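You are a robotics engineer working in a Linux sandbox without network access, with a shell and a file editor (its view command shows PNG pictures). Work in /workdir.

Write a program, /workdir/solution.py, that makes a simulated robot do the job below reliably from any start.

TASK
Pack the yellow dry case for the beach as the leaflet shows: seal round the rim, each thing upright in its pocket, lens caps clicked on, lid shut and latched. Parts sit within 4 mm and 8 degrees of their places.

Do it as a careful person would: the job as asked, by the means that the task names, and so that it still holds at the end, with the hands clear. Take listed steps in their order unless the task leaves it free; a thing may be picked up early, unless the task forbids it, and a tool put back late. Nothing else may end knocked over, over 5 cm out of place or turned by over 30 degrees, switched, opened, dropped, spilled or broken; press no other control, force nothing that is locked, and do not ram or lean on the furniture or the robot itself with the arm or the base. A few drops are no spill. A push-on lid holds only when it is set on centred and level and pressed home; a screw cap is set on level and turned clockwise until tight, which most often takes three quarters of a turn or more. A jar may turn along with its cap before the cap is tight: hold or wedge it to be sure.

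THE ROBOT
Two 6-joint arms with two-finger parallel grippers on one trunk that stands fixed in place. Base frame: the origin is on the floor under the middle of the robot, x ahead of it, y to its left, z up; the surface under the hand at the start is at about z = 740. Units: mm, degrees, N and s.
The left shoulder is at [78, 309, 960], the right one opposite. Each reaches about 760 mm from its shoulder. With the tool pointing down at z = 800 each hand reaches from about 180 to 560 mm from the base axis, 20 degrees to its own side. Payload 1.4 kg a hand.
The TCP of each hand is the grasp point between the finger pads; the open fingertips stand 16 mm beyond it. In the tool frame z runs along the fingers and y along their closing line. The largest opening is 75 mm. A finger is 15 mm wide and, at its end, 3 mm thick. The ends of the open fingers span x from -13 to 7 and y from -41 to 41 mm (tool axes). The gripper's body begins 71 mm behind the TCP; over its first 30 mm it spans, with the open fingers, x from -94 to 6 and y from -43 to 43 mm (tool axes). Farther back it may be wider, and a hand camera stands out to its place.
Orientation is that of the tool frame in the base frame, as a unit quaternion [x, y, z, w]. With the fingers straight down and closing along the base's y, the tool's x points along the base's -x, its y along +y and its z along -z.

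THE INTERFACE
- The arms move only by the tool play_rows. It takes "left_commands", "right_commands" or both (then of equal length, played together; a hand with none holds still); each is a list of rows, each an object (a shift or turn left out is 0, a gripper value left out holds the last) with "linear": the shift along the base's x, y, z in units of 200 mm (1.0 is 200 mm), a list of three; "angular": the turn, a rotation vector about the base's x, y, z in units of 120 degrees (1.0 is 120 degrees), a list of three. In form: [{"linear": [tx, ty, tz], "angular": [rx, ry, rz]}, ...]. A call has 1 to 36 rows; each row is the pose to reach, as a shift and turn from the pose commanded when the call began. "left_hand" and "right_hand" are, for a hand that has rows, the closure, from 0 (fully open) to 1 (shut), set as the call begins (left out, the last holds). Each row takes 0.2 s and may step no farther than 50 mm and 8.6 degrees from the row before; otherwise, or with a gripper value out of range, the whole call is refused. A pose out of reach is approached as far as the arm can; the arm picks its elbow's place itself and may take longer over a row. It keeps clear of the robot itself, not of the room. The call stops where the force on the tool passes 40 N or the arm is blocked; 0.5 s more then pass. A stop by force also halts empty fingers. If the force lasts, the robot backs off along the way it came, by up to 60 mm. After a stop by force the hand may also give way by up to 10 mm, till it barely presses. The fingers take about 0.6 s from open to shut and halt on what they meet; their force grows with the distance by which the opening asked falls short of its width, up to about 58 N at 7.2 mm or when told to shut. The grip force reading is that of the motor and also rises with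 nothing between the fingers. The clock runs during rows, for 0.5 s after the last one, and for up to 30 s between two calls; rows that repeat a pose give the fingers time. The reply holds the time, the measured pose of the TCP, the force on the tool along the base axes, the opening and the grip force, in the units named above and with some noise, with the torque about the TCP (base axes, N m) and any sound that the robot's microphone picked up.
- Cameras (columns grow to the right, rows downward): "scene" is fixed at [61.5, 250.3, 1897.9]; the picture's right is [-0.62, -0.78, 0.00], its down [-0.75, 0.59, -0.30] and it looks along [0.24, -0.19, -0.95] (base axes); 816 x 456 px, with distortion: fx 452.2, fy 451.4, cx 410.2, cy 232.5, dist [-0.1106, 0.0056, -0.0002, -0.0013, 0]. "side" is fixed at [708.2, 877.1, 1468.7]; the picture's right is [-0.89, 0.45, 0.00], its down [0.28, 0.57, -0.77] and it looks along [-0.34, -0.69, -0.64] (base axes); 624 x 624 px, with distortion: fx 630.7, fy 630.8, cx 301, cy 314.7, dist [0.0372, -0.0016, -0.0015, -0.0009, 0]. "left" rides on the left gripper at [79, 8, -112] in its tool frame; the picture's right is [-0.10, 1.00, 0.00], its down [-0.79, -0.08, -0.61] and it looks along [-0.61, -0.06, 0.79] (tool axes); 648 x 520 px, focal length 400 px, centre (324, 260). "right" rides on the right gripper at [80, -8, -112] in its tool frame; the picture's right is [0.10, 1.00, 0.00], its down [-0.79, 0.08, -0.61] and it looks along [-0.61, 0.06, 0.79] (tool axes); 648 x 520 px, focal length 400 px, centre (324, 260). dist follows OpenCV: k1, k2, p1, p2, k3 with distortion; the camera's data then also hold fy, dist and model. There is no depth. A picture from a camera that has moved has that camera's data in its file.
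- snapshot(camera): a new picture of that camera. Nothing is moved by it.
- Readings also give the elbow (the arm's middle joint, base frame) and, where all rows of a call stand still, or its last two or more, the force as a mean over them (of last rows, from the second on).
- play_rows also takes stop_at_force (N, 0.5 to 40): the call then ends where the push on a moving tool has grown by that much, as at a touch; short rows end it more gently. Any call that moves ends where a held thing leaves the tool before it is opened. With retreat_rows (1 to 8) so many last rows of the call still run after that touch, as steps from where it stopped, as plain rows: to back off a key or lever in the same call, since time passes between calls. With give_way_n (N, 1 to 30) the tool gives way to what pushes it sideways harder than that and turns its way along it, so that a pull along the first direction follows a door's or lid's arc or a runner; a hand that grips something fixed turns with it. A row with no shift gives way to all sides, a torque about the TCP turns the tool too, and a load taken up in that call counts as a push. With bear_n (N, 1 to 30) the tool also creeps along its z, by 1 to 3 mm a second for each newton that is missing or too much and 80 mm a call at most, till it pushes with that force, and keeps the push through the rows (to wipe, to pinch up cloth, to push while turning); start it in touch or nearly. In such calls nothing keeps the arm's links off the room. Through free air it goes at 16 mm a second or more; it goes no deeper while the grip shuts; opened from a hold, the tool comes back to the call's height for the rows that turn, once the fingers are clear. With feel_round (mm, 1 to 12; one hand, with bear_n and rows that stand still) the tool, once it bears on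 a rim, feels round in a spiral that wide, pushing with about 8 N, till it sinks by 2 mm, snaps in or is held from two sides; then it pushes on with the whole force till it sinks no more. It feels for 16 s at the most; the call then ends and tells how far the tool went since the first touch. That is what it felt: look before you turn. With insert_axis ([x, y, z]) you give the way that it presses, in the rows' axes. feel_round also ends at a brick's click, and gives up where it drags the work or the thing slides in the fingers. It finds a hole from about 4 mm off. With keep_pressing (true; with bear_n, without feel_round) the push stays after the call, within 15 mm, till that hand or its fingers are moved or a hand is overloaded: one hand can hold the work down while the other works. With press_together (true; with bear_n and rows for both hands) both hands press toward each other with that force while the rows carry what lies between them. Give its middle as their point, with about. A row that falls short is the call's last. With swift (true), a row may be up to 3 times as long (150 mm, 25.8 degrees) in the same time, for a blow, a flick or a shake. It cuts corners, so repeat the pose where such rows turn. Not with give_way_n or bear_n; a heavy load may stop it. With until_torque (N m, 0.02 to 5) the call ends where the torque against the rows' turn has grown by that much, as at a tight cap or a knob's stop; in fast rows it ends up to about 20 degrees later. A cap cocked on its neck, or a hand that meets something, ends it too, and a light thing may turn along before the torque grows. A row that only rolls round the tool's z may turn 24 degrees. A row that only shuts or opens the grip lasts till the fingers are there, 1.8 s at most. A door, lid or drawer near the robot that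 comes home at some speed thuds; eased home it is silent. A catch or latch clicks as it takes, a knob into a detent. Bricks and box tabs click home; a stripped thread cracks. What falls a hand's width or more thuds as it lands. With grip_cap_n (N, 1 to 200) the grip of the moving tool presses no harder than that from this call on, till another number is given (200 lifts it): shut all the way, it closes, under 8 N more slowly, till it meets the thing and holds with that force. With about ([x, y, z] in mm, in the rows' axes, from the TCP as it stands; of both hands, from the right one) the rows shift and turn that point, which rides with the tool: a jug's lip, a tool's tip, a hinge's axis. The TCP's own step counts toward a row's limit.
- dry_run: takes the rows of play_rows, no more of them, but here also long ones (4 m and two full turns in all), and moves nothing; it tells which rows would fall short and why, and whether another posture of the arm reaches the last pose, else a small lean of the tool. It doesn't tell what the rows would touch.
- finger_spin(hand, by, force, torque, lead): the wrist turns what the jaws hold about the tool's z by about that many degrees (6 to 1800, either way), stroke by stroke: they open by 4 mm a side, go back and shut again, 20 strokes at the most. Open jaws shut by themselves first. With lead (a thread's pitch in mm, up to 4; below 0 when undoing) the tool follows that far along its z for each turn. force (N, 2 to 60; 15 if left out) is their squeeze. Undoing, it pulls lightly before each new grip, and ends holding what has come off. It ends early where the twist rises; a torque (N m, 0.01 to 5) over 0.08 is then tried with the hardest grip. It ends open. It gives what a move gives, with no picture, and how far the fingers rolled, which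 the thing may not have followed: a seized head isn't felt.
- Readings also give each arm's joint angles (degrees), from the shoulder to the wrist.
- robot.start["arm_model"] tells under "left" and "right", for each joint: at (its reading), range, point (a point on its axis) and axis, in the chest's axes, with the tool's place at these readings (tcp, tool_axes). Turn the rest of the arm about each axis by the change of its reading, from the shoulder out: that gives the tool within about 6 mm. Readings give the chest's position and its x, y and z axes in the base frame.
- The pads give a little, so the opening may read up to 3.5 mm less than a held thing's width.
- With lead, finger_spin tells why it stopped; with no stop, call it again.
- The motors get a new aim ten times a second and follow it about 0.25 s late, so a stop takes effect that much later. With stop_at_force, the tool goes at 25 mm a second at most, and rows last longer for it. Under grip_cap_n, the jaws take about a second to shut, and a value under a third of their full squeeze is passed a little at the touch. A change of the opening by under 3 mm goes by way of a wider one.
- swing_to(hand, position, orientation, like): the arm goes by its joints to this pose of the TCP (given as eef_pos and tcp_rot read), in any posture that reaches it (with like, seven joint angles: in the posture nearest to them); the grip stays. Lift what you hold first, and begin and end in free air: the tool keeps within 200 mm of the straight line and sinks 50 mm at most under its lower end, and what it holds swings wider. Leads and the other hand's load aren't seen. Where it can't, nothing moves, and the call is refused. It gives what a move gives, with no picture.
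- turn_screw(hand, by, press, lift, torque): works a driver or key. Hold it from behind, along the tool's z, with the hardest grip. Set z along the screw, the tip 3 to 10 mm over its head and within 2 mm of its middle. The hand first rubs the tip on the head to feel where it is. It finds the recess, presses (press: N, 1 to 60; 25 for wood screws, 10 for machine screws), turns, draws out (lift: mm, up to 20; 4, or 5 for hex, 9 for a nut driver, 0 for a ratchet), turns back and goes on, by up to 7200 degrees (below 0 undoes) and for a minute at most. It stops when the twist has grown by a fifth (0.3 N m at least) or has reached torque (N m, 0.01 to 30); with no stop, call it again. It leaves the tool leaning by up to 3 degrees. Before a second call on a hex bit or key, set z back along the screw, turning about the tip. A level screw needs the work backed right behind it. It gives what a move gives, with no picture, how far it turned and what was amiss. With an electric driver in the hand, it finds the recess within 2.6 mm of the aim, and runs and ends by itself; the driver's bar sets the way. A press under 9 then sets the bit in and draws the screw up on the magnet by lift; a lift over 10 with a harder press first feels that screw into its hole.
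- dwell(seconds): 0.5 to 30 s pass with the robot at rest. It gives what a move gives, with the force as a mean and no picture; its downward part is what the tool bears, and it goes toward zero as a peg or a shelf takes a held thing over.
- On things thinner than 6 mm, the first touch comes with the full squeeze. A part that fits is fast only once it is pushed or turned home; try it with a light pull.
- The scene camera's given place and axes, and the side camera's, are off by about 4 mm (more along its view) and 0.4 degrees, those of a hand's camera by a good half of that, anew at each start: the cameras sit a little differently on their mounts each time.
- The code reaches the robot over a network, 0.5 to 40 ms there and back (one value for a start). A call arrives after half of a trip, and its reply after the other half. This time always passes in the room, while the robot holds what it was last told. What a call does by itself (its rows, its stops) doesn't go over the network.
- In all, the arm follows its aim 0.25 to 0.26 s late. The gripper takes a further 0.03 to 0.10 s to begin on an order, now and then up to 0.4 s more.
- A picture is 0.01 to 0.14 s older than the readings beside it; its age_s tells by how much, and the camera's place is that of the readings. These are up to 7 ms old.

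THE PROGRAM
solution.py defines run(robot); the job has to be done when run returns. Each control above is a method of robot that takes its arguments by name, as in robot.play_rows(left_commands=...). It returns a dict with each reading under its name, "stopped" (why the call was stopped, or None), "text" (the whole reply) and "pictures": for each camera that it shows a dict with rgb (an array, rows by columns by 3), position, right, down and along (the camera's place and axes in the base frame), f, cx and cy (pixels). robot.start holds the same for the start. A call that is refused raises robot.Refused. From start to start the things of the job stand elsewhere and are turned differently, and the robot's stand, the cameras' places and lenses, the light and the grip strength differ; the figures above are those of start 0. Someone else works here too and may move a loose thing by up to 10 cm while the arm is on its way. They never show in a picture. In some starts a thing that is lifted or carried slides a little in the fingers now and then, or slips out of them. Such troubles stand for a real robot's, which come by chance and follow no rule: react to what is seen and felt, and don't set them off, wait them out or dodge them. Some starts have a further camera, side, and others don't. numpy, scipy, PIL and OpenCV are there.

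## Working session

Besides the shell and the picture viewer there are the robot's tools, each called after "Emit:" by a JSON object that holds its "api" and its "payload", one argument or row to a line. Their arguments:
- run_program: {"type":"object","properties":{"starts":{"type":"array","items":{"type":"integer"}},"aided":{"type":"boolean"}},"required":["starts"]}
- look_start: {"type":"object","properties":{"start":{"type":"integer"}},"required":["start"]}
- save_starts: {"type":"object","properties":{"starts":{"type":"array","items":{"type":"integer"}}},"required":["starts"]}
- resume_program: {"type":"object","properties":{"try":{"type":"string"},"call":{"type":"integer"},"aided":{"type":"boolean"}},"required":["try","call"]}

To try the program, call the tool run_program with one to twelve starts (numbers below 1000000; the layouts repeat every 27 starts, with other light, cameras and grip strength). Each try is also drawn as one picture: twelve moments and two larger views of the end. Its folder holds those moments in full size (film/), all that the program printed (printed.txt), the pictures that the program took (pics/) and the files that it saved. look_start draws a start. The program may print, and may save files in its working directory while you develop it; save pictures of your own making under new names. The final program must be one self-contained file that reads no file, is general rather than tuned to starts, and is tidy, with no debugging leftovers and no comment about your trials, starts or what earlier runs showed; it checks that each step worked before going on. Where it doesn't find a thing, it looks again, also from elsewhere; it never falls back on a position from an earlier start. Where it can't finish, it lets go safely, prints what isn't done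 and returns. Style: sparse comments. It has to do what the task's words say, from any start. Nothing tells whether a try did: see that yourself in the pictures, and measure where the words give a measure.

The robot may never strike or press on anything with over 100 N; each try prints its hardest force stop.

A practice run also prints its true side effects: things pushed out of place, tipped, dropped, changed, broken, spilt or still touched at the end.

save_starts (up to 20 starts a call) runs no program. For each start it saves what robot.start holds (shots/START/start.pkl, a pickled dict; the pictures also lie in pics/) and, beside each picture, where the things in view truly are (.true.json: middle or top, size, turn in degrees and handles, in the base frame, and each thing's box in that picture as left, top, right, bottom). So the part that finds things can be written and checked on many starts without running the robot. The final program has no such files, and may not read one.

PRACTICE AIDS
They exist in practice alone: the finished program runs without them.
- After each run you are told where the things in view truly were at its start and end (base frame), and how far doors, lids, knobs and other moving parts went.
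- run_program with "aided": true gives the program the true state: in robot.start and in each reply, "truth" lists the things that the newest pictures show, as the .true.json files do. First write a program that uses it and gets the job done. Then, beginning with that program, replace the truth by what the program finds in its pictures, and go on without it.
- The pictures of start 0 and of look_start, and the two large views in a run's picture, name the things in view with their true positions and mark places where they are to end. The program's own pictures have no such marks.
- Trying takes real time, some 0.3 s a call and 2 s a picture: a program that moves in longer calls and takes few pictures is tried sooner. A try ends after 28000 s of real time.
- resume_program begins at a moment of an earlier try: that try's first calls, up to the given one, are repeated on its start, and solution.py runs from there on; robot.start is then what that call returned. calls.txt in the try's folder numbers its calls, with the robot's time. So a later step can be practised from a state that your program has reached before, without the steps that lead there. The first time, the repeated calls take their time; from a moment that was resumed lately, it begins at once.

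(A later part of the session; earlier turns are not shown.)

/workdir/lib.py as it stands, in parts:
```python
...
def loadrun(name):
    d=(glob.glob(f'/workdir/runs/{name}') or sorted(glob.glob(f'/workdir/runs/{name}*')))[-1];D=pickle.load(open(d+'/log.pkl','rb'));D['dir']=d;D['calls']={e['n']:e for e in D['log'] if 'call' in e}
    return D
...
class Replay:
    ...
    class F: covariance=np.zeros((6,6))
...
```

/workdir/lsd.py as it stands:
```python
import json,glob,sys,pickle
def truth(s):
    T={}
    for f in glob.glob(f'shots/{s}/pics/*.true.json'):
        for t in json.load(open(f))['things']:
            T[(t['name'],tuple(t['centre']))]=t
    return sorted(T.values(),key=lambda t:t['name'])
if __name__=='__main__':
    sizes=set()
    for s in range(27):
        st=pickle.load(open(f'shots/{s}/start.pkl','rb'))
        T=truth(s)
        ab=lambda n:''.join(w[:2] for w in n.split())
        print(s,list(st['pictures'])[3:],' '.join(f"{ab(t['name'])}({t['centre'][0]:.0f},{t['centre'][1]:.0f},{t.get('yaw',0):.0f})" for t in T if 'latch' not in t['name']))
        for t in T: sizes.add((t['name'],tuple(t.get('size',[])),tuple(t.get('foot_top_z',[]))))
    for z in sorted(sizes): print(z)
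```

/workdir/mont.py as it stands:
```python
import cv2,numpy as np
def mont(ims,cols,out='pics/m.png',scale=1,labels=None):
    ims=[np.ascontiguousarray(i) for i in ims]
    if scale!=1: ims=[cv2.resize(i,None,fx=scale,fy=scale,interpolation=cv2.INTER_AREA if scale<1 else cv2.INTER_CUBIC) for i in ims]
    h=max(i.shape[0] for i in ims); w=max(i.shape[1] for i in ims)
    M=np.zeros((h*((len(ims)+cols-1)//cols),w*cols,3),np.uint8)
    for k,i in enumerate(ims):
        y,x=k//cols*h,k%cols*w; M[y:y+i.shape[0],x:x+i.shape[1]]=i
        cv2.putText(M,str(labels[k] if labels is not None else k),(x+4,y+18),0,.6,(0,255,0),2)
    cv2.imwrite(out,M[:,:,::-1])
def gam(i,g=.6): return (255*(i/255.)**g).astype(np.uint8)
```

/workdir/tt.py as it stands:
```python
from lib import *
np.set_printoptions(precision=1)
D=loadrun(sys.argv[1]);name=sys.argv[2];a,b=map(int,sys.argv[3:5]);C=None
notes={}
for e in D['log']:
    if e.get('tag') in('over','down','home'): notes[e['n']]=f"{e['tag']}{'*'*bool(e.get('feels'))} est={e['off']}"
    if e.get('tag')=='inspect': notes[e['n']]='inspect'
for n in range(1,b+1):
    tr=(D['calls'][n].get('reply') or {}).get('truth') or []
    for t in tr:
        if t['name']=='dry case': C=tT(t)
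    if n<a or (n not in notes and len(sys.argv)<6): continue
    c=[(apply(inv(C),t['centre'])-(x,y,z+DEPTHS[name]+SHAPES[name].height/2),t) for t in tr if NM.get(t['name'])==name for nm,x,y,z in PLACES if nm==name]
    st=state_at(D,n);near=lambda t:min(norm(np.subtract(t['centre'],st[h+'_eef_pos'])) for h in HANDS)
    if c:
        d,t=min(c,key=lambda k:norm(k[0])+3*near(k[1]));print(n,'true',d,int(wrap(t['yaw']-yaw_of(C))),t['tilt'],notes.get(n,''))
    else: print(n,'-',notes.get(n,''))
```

```bash
cd /workdir && export OMP_NUM_THREADS=1 && cat > ins.py <<'E'
from lib import *
import collections
np.set_printoptions(precision=1)
S=collections.defaultdict(list);F=[]
for d in sorted(sum((glob.glob(f'runs/{p}*') for p in sys.argv[1:]),[])):
    try: D=loadrun(d[5:])
    except Exception: continue
    name=None;seq=[]
    for e in D['log']+[dict(tag='plan',name=None,hand=0)]:
        t=e.get('tag')
        if t=='plan':
            if seq and name not in('seal','tab'):
                S[name].append(len(seq))
                if len(seq)>1: F.append((name,d[5:],seq[0]['n'],hand[0],len(seq),[(s['off'][:3]) for s in (seq[0],seq[-1])]))
            name,seq,hand=e['name'],[],e['hand']
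        if t=='down': seq.append(e)
for k,v in S.items(): print(k,len(v),sorted(collections.Counter(v).items()))
for f in sorted(F,key=lambda f:f[0]): print(*f[:5],*f[5])
E
python3 - 028 029 03 < ins.py
```

```text
wide lens 35 [(1, 35)]
macro lens 35 [(1, 33), (2, 2)]
large cap 35 [(1, 29), (2, 6)]
small cap 35 [(1, 27), (2, 6), (3, 1), (8, 1)]
power bank 35 [(1, 34), (2, 1)]
phone 34 [(1, 28), (2, 4), (4, 1), (6, 1)]
battery 106 [(1, 95), (2, 8), (3, 1), (14, 2)]
canister 35 [(1, 31), (2, 4)]
card reader 35 [(1, 35)]
card 69 [(1, 51), (2, 16), (9, 2)]
battery 028_start12 335 r 2 [ 3.  -1.   0.1] [ -1.   -0.1 -23. ]
battery 028_start16 303 r 2 [ 4.4 -0.3 -0.9] [ -0.8  -2.4 -23.7]
battery 028_start21 318 r 2 [ 0.7 -1.5  1. ] [ -1.2   0.8 -22.2]
battery 028_start28 308 r 14 [ 4.2 -0.9  1.4] [ 6.7 -4.5  1. ]
battery 031_start34 331 r 3 [ 4.3 -2.7  0.4] [-2.5  0.1 -5.7]
battery 031_start39 323 r 2 [-2.9  2.2 -1.4] [  1.5   1.4 -24.6]
battery 031_start49 345 r 2 [ 2.4 -0.6  0.1] [ -2.   -1.6 -23.8]
battery 031_start59 294 r 2 [ 1.5 -0.9  0.7] [ -1.    2.1 -22.4]
battery 035_start39 329 r 2 [-2.3  2.6 -1.2] [ -1.1  -0.5 -25. ]
battery 035_start66 264 l 14 [-1.4 -1.3 -6. ] [ -0.6  -1.3 -15.3]
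battery 035_start66 450 r 2 [ 2.  -2.2 -0.1] [ -1.3  -0.4 -23.1]
canister 028_start12 366 r 2 [3.  0.5 0.9] [ -0.5  -1.9 -22.4]
canister 028_start18 345 r 2 [4.6 0.6 0.2] [ -0.4   0.5 -24.4]
canister 028_start5 744 r 2 [-1.8  1.9 -1. ] [  0.   -1.6 -24.8]
canister 031_start38 425 r 2 [ 1.8  0.8 -0. ] [ -0.1   1.9 -23.2]
card 028_start12 437 r 2 [-4.7 -0.6 -0.6] [  2.5   0.3 -11.4]
card 028_start12 467 r 2 [-1.   1.2 -1.4] [  1.    1.1 -13.8]
card 028_start16 430 r 2 [-1.6  1.3 -0.5] [  5.6   0.6 -14. ]
card 028_start18 428 r 2 [ 2.6  0.3 -1.5] [  0.4   0.2 -13.7]
card 028_start20 504 r 2 [ 1.8 -0.4  0.2] [  2.4   1.3 -11.1]
card 028_start23 466 r 2 [-1.1  0.4  0.1] [  0.2   0.2 -12.4]
card 028_start26 454 r 2 [-4.3  1.  -0.6] [ -0.8  -0.2 -12.4]
card 028_start5 904 l 2 [ 3.2  0.3 -1. ] [  1.2  -0.1 -12.9]
card 031_start34 512 r 2 [-0.8  0.9 -0.3] [  0.7   1.2 -12.7]
card 035_start133 398 r 2 [-1.4  1.2  0.3] [ -2.1  -1.1 -12. ]
card 035_start150 402 r 2 [-1.2 -0.  -0.4] [  1.4  -1.6 -12.1]
card 035_start30 448 l 2 [ 3.   2.6 -0.4] [  0.4   1.2 -13.7]
card 035_start36 492 r 2 [-1.7  1.8 -0.7] [  4.5   2.  -15.8]
card 035_start46 425 l 2 [6.1 2.8 0.2] [ -2.2   3.9 -13. ]
card 035_start57 456 l 2 [ 4.8  1.5 -0.9] [ -0.2  -0.3 -12.5]
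card 035_start59 528 r 9 [-0.   1.8 -0.6] [ 0.6 -0.4 -6.5]
card 035_start70 431 r 9 [-1.8  1.9 -1.2] [ 0.4 -0.8 -5.5]
card 035_start70 522 r 2 [-3.3  2.  -0.1] [  4.6   0.4 -11.9]
large cap 028_start12 144 l 2 [-3.   1.5 -0.8] [-1.4 -1.  -5.9]
large cap 031_start33 153 l 2 [-1.6  1.3 -0.9] [ 0.8 -0.9 -6. ]
large cap 031_start34 164 l 2 [ 1.9  0.3 -0.1] [-0.1 -1.2 -5.8]
large cap 035_start30 157 l 2 [-1.9  0.2 -0.6] [-1.6 -1.6 -6. ]
large cap 035_start57 169 l 2 [-2.1  1.1 -1.3] [-2.1 -0.4 -5.4]
large cap 035_start59 190 l 2 [-2.2  0.7 -0.9] [-2.  -1.3 -5.6]
macro lens 028_start20 189 l 2 [-2.9  0.5 -0.8] [  0.4  -0.2 -23. ]
macro lens 035_start39 120 l 2 [-1.6  1.9 -1.9] [ -0.5  -1.  -24.4]
phone 028_start17 260 r 2 [-1.7  0.2 -2.3] [ -0.8   0.1 -24.6]
phone 028_start28 228 r 2 [-1.5  1.1 -0.8] [ -0.5   0.9 -23.1]
phone 031_start31 224 r 2 [-0.3  0.6 -5.3] [ -3.4  -0.3 -18.1]
phone 031_start49 245 r 4 [-14.    5.2   8.6] [-0.4 -1.6 -5.3]
phone 035_start59 325 r 6 [ 0.6  0.9 -1. ] [ -3.5   0.2 -19. ]
phone 035_start70 257 r 2 [ 0.1  1.2 -0.7] [  2.1   0.8 -21.4]
power bank 028_start28 198 r 2 [ 2.3 -1.5 -0.5] [ -3.3  -2.2 -23.6]
small cap 028_start17 193 l 2 [-0.4 -0.6 -0.7] [-0.3  0.  -4.5]
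small cap 028_start23 194 l 2 [-1.4 -0.8 -0.8] [-2.6 -1.4 -4.6]
small cap 031_start29 198 l 2 [-1.9 -0.3 -1.4] [ 0.1  0.3 -6. ]
small cap 031_start31 167 l 2 [-1.8  0.1 -0.8] [-1.9 -1.5 -5.4]
small cap 031_start34 193 l 8 [-2.7  0.7 -0.9] [ 2.8  1.4 -4.7]
small cap 035_start128 181 l 3 [-1.9  0.8 -1.1] [-2.   0.2 -4.8]
small cap 035_start39 176 l 2 [-2.1  1.9 -0. ] [-2.4 -0.6 -4.4]
small cap 035_start59 220 l 2 [-1.5  0.1 -0.8] [ 0.9  2.8 -4.3]
```

```bash
cd /workdir && export OMP_NUM_THREADS=1 && python3 - 035_start66 battery 246 364 < tt.py; awk '$1>=246 && $1<=364 && /held|grip|plan|SLID|spot name=batt/' runs/035_start66/o.txt | cut -c1-150; python3 - 028_start28 battery 290 345 < tt.py;  awk '$1>=285 && $1<=345 && /held|grip|plan|SLID/' runs/028_start28/o.txt | cut -c1-150; python3 - 035_start150 card 395 420 < tt.py; awk '$1>=400 && $1<=415' runs/035_start150/o.txt | cut -c1-200
```

```text
263 true [-1.  1. -6.] -180 0 over est=[-0.6 -1.5  3.3 -0.1  0.1 -0. ]
264 true [ -1.   1. -14.] -180 0 down est=[-1.4 -1.3 -6.   0.1  0.1 -0. ]
266 true [ -1.   1. -24.] -180 0 home est=[ -1.5  -2.  -17.7   0.1  -0.   -0. ]
270 true [-1.  1. -5.] -180 0 over est=[-0.2 -1.3  3.3 -0.2 -0.  -0.1]
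271 true [ -1.   1. -24.] 179 1 down* est=[ -0.7  -1.6 -16.5  -0.5  -0.3  -0.8]
273 true [ -1.   1. -24.] -180 1 home est=[ -1.3  -2.5 -19.9  -0.4  -0.4  -0.1]
281 true [-1.  8. -1.] -180 2 over est=[-0.9  3.6  7.5  1.6 -0.2 -0. ]
282 true [-1.  6. -1.] -180 3 down est=[-1.4  0.4  4.5  1.  -0.2 -0.2]
284 true [-1.  6. -1.] -180 3 over est=[-0.3  0.5  6.9  0.7 -0.2 -0.1]
285 true [-1.  5.  0.] -180 2 down* est=[-0.2  1.  10.4 -1.5  1.2  0.4]
293 true [2. 2. 0.] -179 4 over est=[ 4.5 -3.8  9.8 -1.4 -1.9  0.4]
294 true [ 2.  2. -1.] -179 3 down est=[ 3.3 -4.8  3.8 -1.7 -1.5  0.4]
296 true [3. 1. 0.] -180 2 over est=[ 2.9 -3.4  7.2 -1.1 -0.7  0.2]
298 true [ -1.  -1. -22.] -180 6 down* est=[-0.7 -1.4 -9.2  4.9  1.5 -0. ]
300 true [ -1.  -1. -23.] -180 4 home est=[ -1.4  -3.  -15.9   4.8   1.2   0. ]
308 true [-1.  5.  1.] -180 2 over est=[ 0.5 -0.5 11.   0.4 -0.2 -0. ]
309 true [0. 5. 0.] -180 1 down est=[-0.1 -3.9  6.5 -0.1 -0.1  0.2]
311 true [0. 5. 0.] -180 2 over est=[ 1.3 -2.4  9.2 -0.5  0.4  0.1]
313 true [ -1.   2. -22.] -180 6 down* est=[-1.6 -4.9 -8.2 -3.9 -0.8  0.3]
315 true [ -1.   1. -23.] -180 6 home est=[ -1.7  -7.3 -13.9  -4.1  -0.9   0.3]
323 true [-2.  5.  0.] -180 1 over est=[-1.2  1.   6.5  0.8 -0.1  0. ]
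324 true [-2.  4.  0.] -180 1 down est=[-1.7  1.2  4.4  0.7 -0.1  0. ]
326 true [-2.  5.  0.] -180 1 over est=[-1.4  1.1  6.3  0.1  0.  -0.1]
327 true [-2.  5.  0.] -180 1 down* est=[-0.4  1.   7.2 -0.5  0.7  0.3]
337 true [-1.  0. -6.] -180 2 over est=[ 0.2 -4.9  3.1  0.2 -0.3  0.1]
338 true [ -1.   0. -14.] -180 2 down est=[-0.5 -4.4 -4.8  0.3  0.1  0.1]
340 true [ -1.   0. -24.] -180 2 home est=[ -0.1  -4.9 -17.7   0.3   0.1   0.1]
344 true [-1.  0. -6.] -180 2 over est=[-0.5 -5.4  2.9  0.3  0.   0.1]
345 true [ -1.   0. -23.] 179 2 down* est=[  1.   -5.  -15.5  -0.4   0.   -0.6]
347 true [ -1.   0. -24.] -180 2 home est=[  0.4  -7.2 -19.8  -0.4   0.   -0.4]
355 true [-1.  2. -5.] -180 3 over est=[-1.6 -0.6  3.3 -1.2  0.3 -0. ]
356 true [ -1.   2. -14.] -180 4 down est=[-1.4 -1.2 -5.7 -1.4  0.2  0. ]
358 true [ -1.   1. -23.] -180 4 home est=[ -2.5  -2.3 -17.6  -1.6   0.1  -0.1]
360 true [-2.  2. -3.] -180 3 over est=[-1.3 -0.2  5.2 -0.7 -0.  -0. ]
361 true [  0.   1. -23.] -179 4 down* est=[ -0.6  -1.3 -15.3  -1.5   0.3   0.9]
363 true [ -1.   1. -23.] -180 4 home est=[ -1.3  -2.4 -19.2  -1.9   0.2   0.3]
246 plan name=battery hand=left cost=0.3 passes=0 tilt=0
248 spot name=battery radius=0 merit=1.63 q=0.80/79
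252 at grip miss=[-0.6 0.2 0.6 0.1 0. 0.2]
253 gripped width=17.2 slid=[0.7 0. -0.6 -0. 0.1 -0. ] force=55.9
256 held name=battery kept=0.61 slid=0.71 d=[3.4 -0. 3.3 0.6 -2.6 0. ] wide=[-6.6 2.1 -26.1] q=0.60/86
258 held name=battery kept=0.74 slid=0.88 d=[2. 0.6 6.3 0.2 -2.1 0.2] wide=[0.1 12.8 -3.1] q=0.69/166
260 held name=battery kept=0.7 slid=0.84 d=[1.8 0.7 6.6 0.2 -2.1 0.2] wide=[0.6 12.2 -2.7] q=0.70/243
277 held name=battery kept=0.64 slid=0.88 d=[-0.1 0.2 -0.9 -0.1 2. 0. ] wide=[-0.2 13.4 -3. ] q=0.64/84
280 held name=battery kept=0.74 slid=0.83 d=[2.1 0.8 6.1 0.1 -2.1 0.1] wide=[0.4 12.2 -3. ] q=0.72/166
289 held name=battery kept=0.7 slid=0.88 d=[4.9 0.2 -1.2 -0.1 -4.9 0. ] wide=[-0.4 12.4 -5.1] q=0.70/92
292 held name=battery kept=0.62 slid=0.79 d=[0.2 0.2 3.9 -0.1 1. 0.1] wide=[-0.7 11. -3.2] q=0.64/162
297 TEXT the left tool went since the first touch: [-5.3, 2.3, -22.2] | stopped in row 3 (left hand): it sank and bears again, or is held from two sid
304 held name=battery kept=0.72 slid=0.89 d=[5.5 0.1 2. 0.1 -0.5 0. ] wide=[1.1 12. 1.3] q=0.70/91
307 held name=battery kept=0.75 slid=0.89 d=[5.4 0.1 2.2 0.2 -0.5 0. ] wide=[1. 12.3 1.4] q=0.71/182
312 TEXT the left tool went since the first touch: [-1.7, 1.9, -23.1] | stopped in row 3 (left hand): it sank and bears again, or is held from two sid
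319 held name=battery kept=0.76 slid=0.89 d=[2.4 0.4 6.7 0.2 1.4 0.1] wide=[0.7 12.5 0.6] q=0.76/85
322 held name=battery kept=0.76 slid=0.9 d=[2.4 0.5 6.7 0.3 1.4 0.1] wide=[0.9 11.9 0.5] q=0.76/168
331 held name=battery kept=0.63 slid=0.91 d=[3.8 0.2 0.7 -0.1 -2.2 0.1] wide=[0.7 12.3 0.4] q=0.63/89
334 held name=battery kept=0.67 slid=0.87 d=[3.5 0.4 5.7 0.5 -0.9 0.1] wide=[0.8 12.1 0.4] q=0.67/170
351 held name=battery kept=0.71 slid=0.91 d=[4.3 0.1 2.3 0. 0.2 0.1] wide=[0.7 12.1 0.1] q=0.70/89
354 held name=battery kept=0.58 slid=0.88 d=[3.2 0.5 6.5 -0.1 -0.9 0.2] wide=[0.5 12.3 -0.1] q=0.65/170
307 true [-2.  2.  2.] 161 10 over est=[-0.8  0.2  3.5  0.3  0.1 -0.1]
308 true [-7.  4.  2.] 162 10 down est=[ 4.2 -0.9  1.4  0.  -1.3  0.5]
312 true [-3.  3.  2.] 161 10 over est=[-0.4 -0.9  3.6 -0.4  0.  -0.1]
313 true [-7.  2.  3.] 163 13 down* est=[ 6.2 -0.3  2.2 -3.2 -2.2  0.8]
323 true [-4.  1.  2.] 162 10 over est=[-1.9 -0.2  3.7 -0.  -0.5 -0. ]
324 true [-7.  4.  2.] 162 10 down est=[ 3.1 -0.7  2.1 -0.4 -2.   0.6]
328 true [-1.  3.  2.] 161 10 over est=[-2.9 -0.4  3.7 -0.1 -0.   0. ]
329 true [-7.  4.  3.] 163 12 down* est=[ 4.8 -1.4  2.3 -2.8 -1.8  0.8]
339 true [-6.  1.  2.] 163 9 over est=[ 2.5 -0.7  2.8  0.  -0.1  0.3]
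340 true [-8.  3.  2.] 163 8 down est=[ 7.  -1.2  1.2 -0.  -1.7  0.5]
344 true [-5.  1.  2.] 163 9 over est=[ 2.1 -0.2  3.2 -0.1  0.1 -0. ]
345 true [-9.  1.  3.] 164 12 down* est=[ 8.1  0.2  1.4 -3.4 -2.2  0.6]
290 plan name=battery hand=right cost=18.5 passes=0 tilt=55
295 at grip miss=[-1. 3.5 0.2 0.6 0.2 0.4]
296 gripped width=40.3 slid=[0.9 0. -0.2 -0. 0.2 0. ] force=50.3
299 held name=battery kept=0.3 slid=0.29 d=[-2.4 -0.8 1.1 0.1 -0.3 -0.4] wide=[-2.9 1.7 3.9] q=0.29/145
301 held name=battery kept=0.33 slid=0.31 d=[-2.5 -0.9 0.5 0.6 0.4 -0.8] wide=[-2.8 1.3 1.2] q=0.32/294
304 held name=battery kept=0.55 slid=0.54 d=[-1.7 -1.4 -1.1 0.9 -0.3 -1.2] wide=[-1.7 0.8 -1.2] q=0.37/442
317 held name=battery kept=0.36 slid=0.36 d=[-1.3 -1.5 -2.2 -0.1 1.3 -0.6] wide=[-1.3 -1.5 3.1] q=0.35/147
320 held name=battery kept=0.53 slid=0.51 d=[-0.9 -1.5 -2.5 -0.1 2. -0.6] wide=[2. -3.6 0.1] q=0.43/296
333 held name=battery kept=0.33 slid=0.34 d=[-1.1 -1.4 -0.8 -0. 0.4 -0.6] wide=[-1.1 -0.6 3.3] q=0.33/148
336 held name=battery kept=0.43 slid=0.43 d=[-0.6 -1.6 -0.8 0.5 0.5 -0.9] wide=[-0.7 -1.4 -30.4] q=0.38/296
401 true [-3.  -0.7  1. ] 0 0 over est=[0.1 0.5 2.8 0.  0.1 0. ]
402 true [-3.   0.3  0. ] -1 1 down est=[-1.2 -0.  -0.4 -0.4  0.7 -0. ]
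406 true [-1.  -0.6  1. ] -1 0 over est=[ 1.  -0.8  2.7  0.2 -0.1 -0.2]
407 true [  0.1  -1.6 -13. ] 0 5 down* est=[  1.4  -1.6 -12.1   4.5   0.2   0.1]
408 true [ -0.9  -1.6 -13. ] -1 5 home est=[  0.6  -2.  -13.4   4.3   0.4   0.1]
413 true [  1.1  -1.6 -13. ] 0 7 inspect
400 TEXT head pan, tilt: [7.0, 62.1]
401 TEXT head pan, tilt: [7.0, 62.1]
401 over off=[0.1 0.5 2.8 0. 0.1 0. ] lead=[0.2 -0.8 0.9 -0.2 0.2 0.1]
402 TEXT head pan, tilt: [7.0, 62.1]
402 down feels=False off=[-1.2 -0. -0.4 -0.4 0.7 -0. ] lead=[0.4 -1.7 -5.5 -0.8 -0.2 0.2]
403 TEXT head pan, tilt: [7.0, 62.1]
404 TEXT head pan, tilt: [7.0, 62.1]
405 TEXT head pan, tilt: [7.0, 62.1]
406 TEXT head pan, tilt: [7.0, 62.1]
406 over off=[1. -0.8 2.7 0.2 -0.1 -0.2] lead=[1.1 -0.6 0.9 -0.2 0. -0.1]
407 TEXT the right tool went since the first touch: [-2.3, -0.8, -0.2]
407 down feels=True off=[1.4 -1.6 -12.1 4.5 0.2 0.1] lead=[0. 0. 0. 0. 0. -0.]
408 TEXT head pan, tilt: [7.0, 62.1]
408 home off=[0.6 -2. -13.4 4.3 0.4 0.1] lead=[0.3 -0.7 -2.7 -0.2 -0.2 0. ]
409 TEXT head pan, tilt: [7.0, 62.1]
410 TEXT stopped in row 1 (right hand): the force on the tool passed its limit at 40 N (the readings are from after the stop); the commanded pose is now the measured one
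411 TEXT head pan, tilt: [7.0, 62.1]
412 TEXT head pan, tilt: [7.0, 62.1]
413 case d=[0.9 0.6 0.5 -0. 0.1 -0.1] q=0.87/82
413 inspect name=card qs=[67.4 71.3 71.4] high=-0.0 q=0.67/17
413 ck 
414 TEXT head pan, tilt: [7.0, 62.1]
415 TEXT head pan, tilt: [7.0, 62.1]
```

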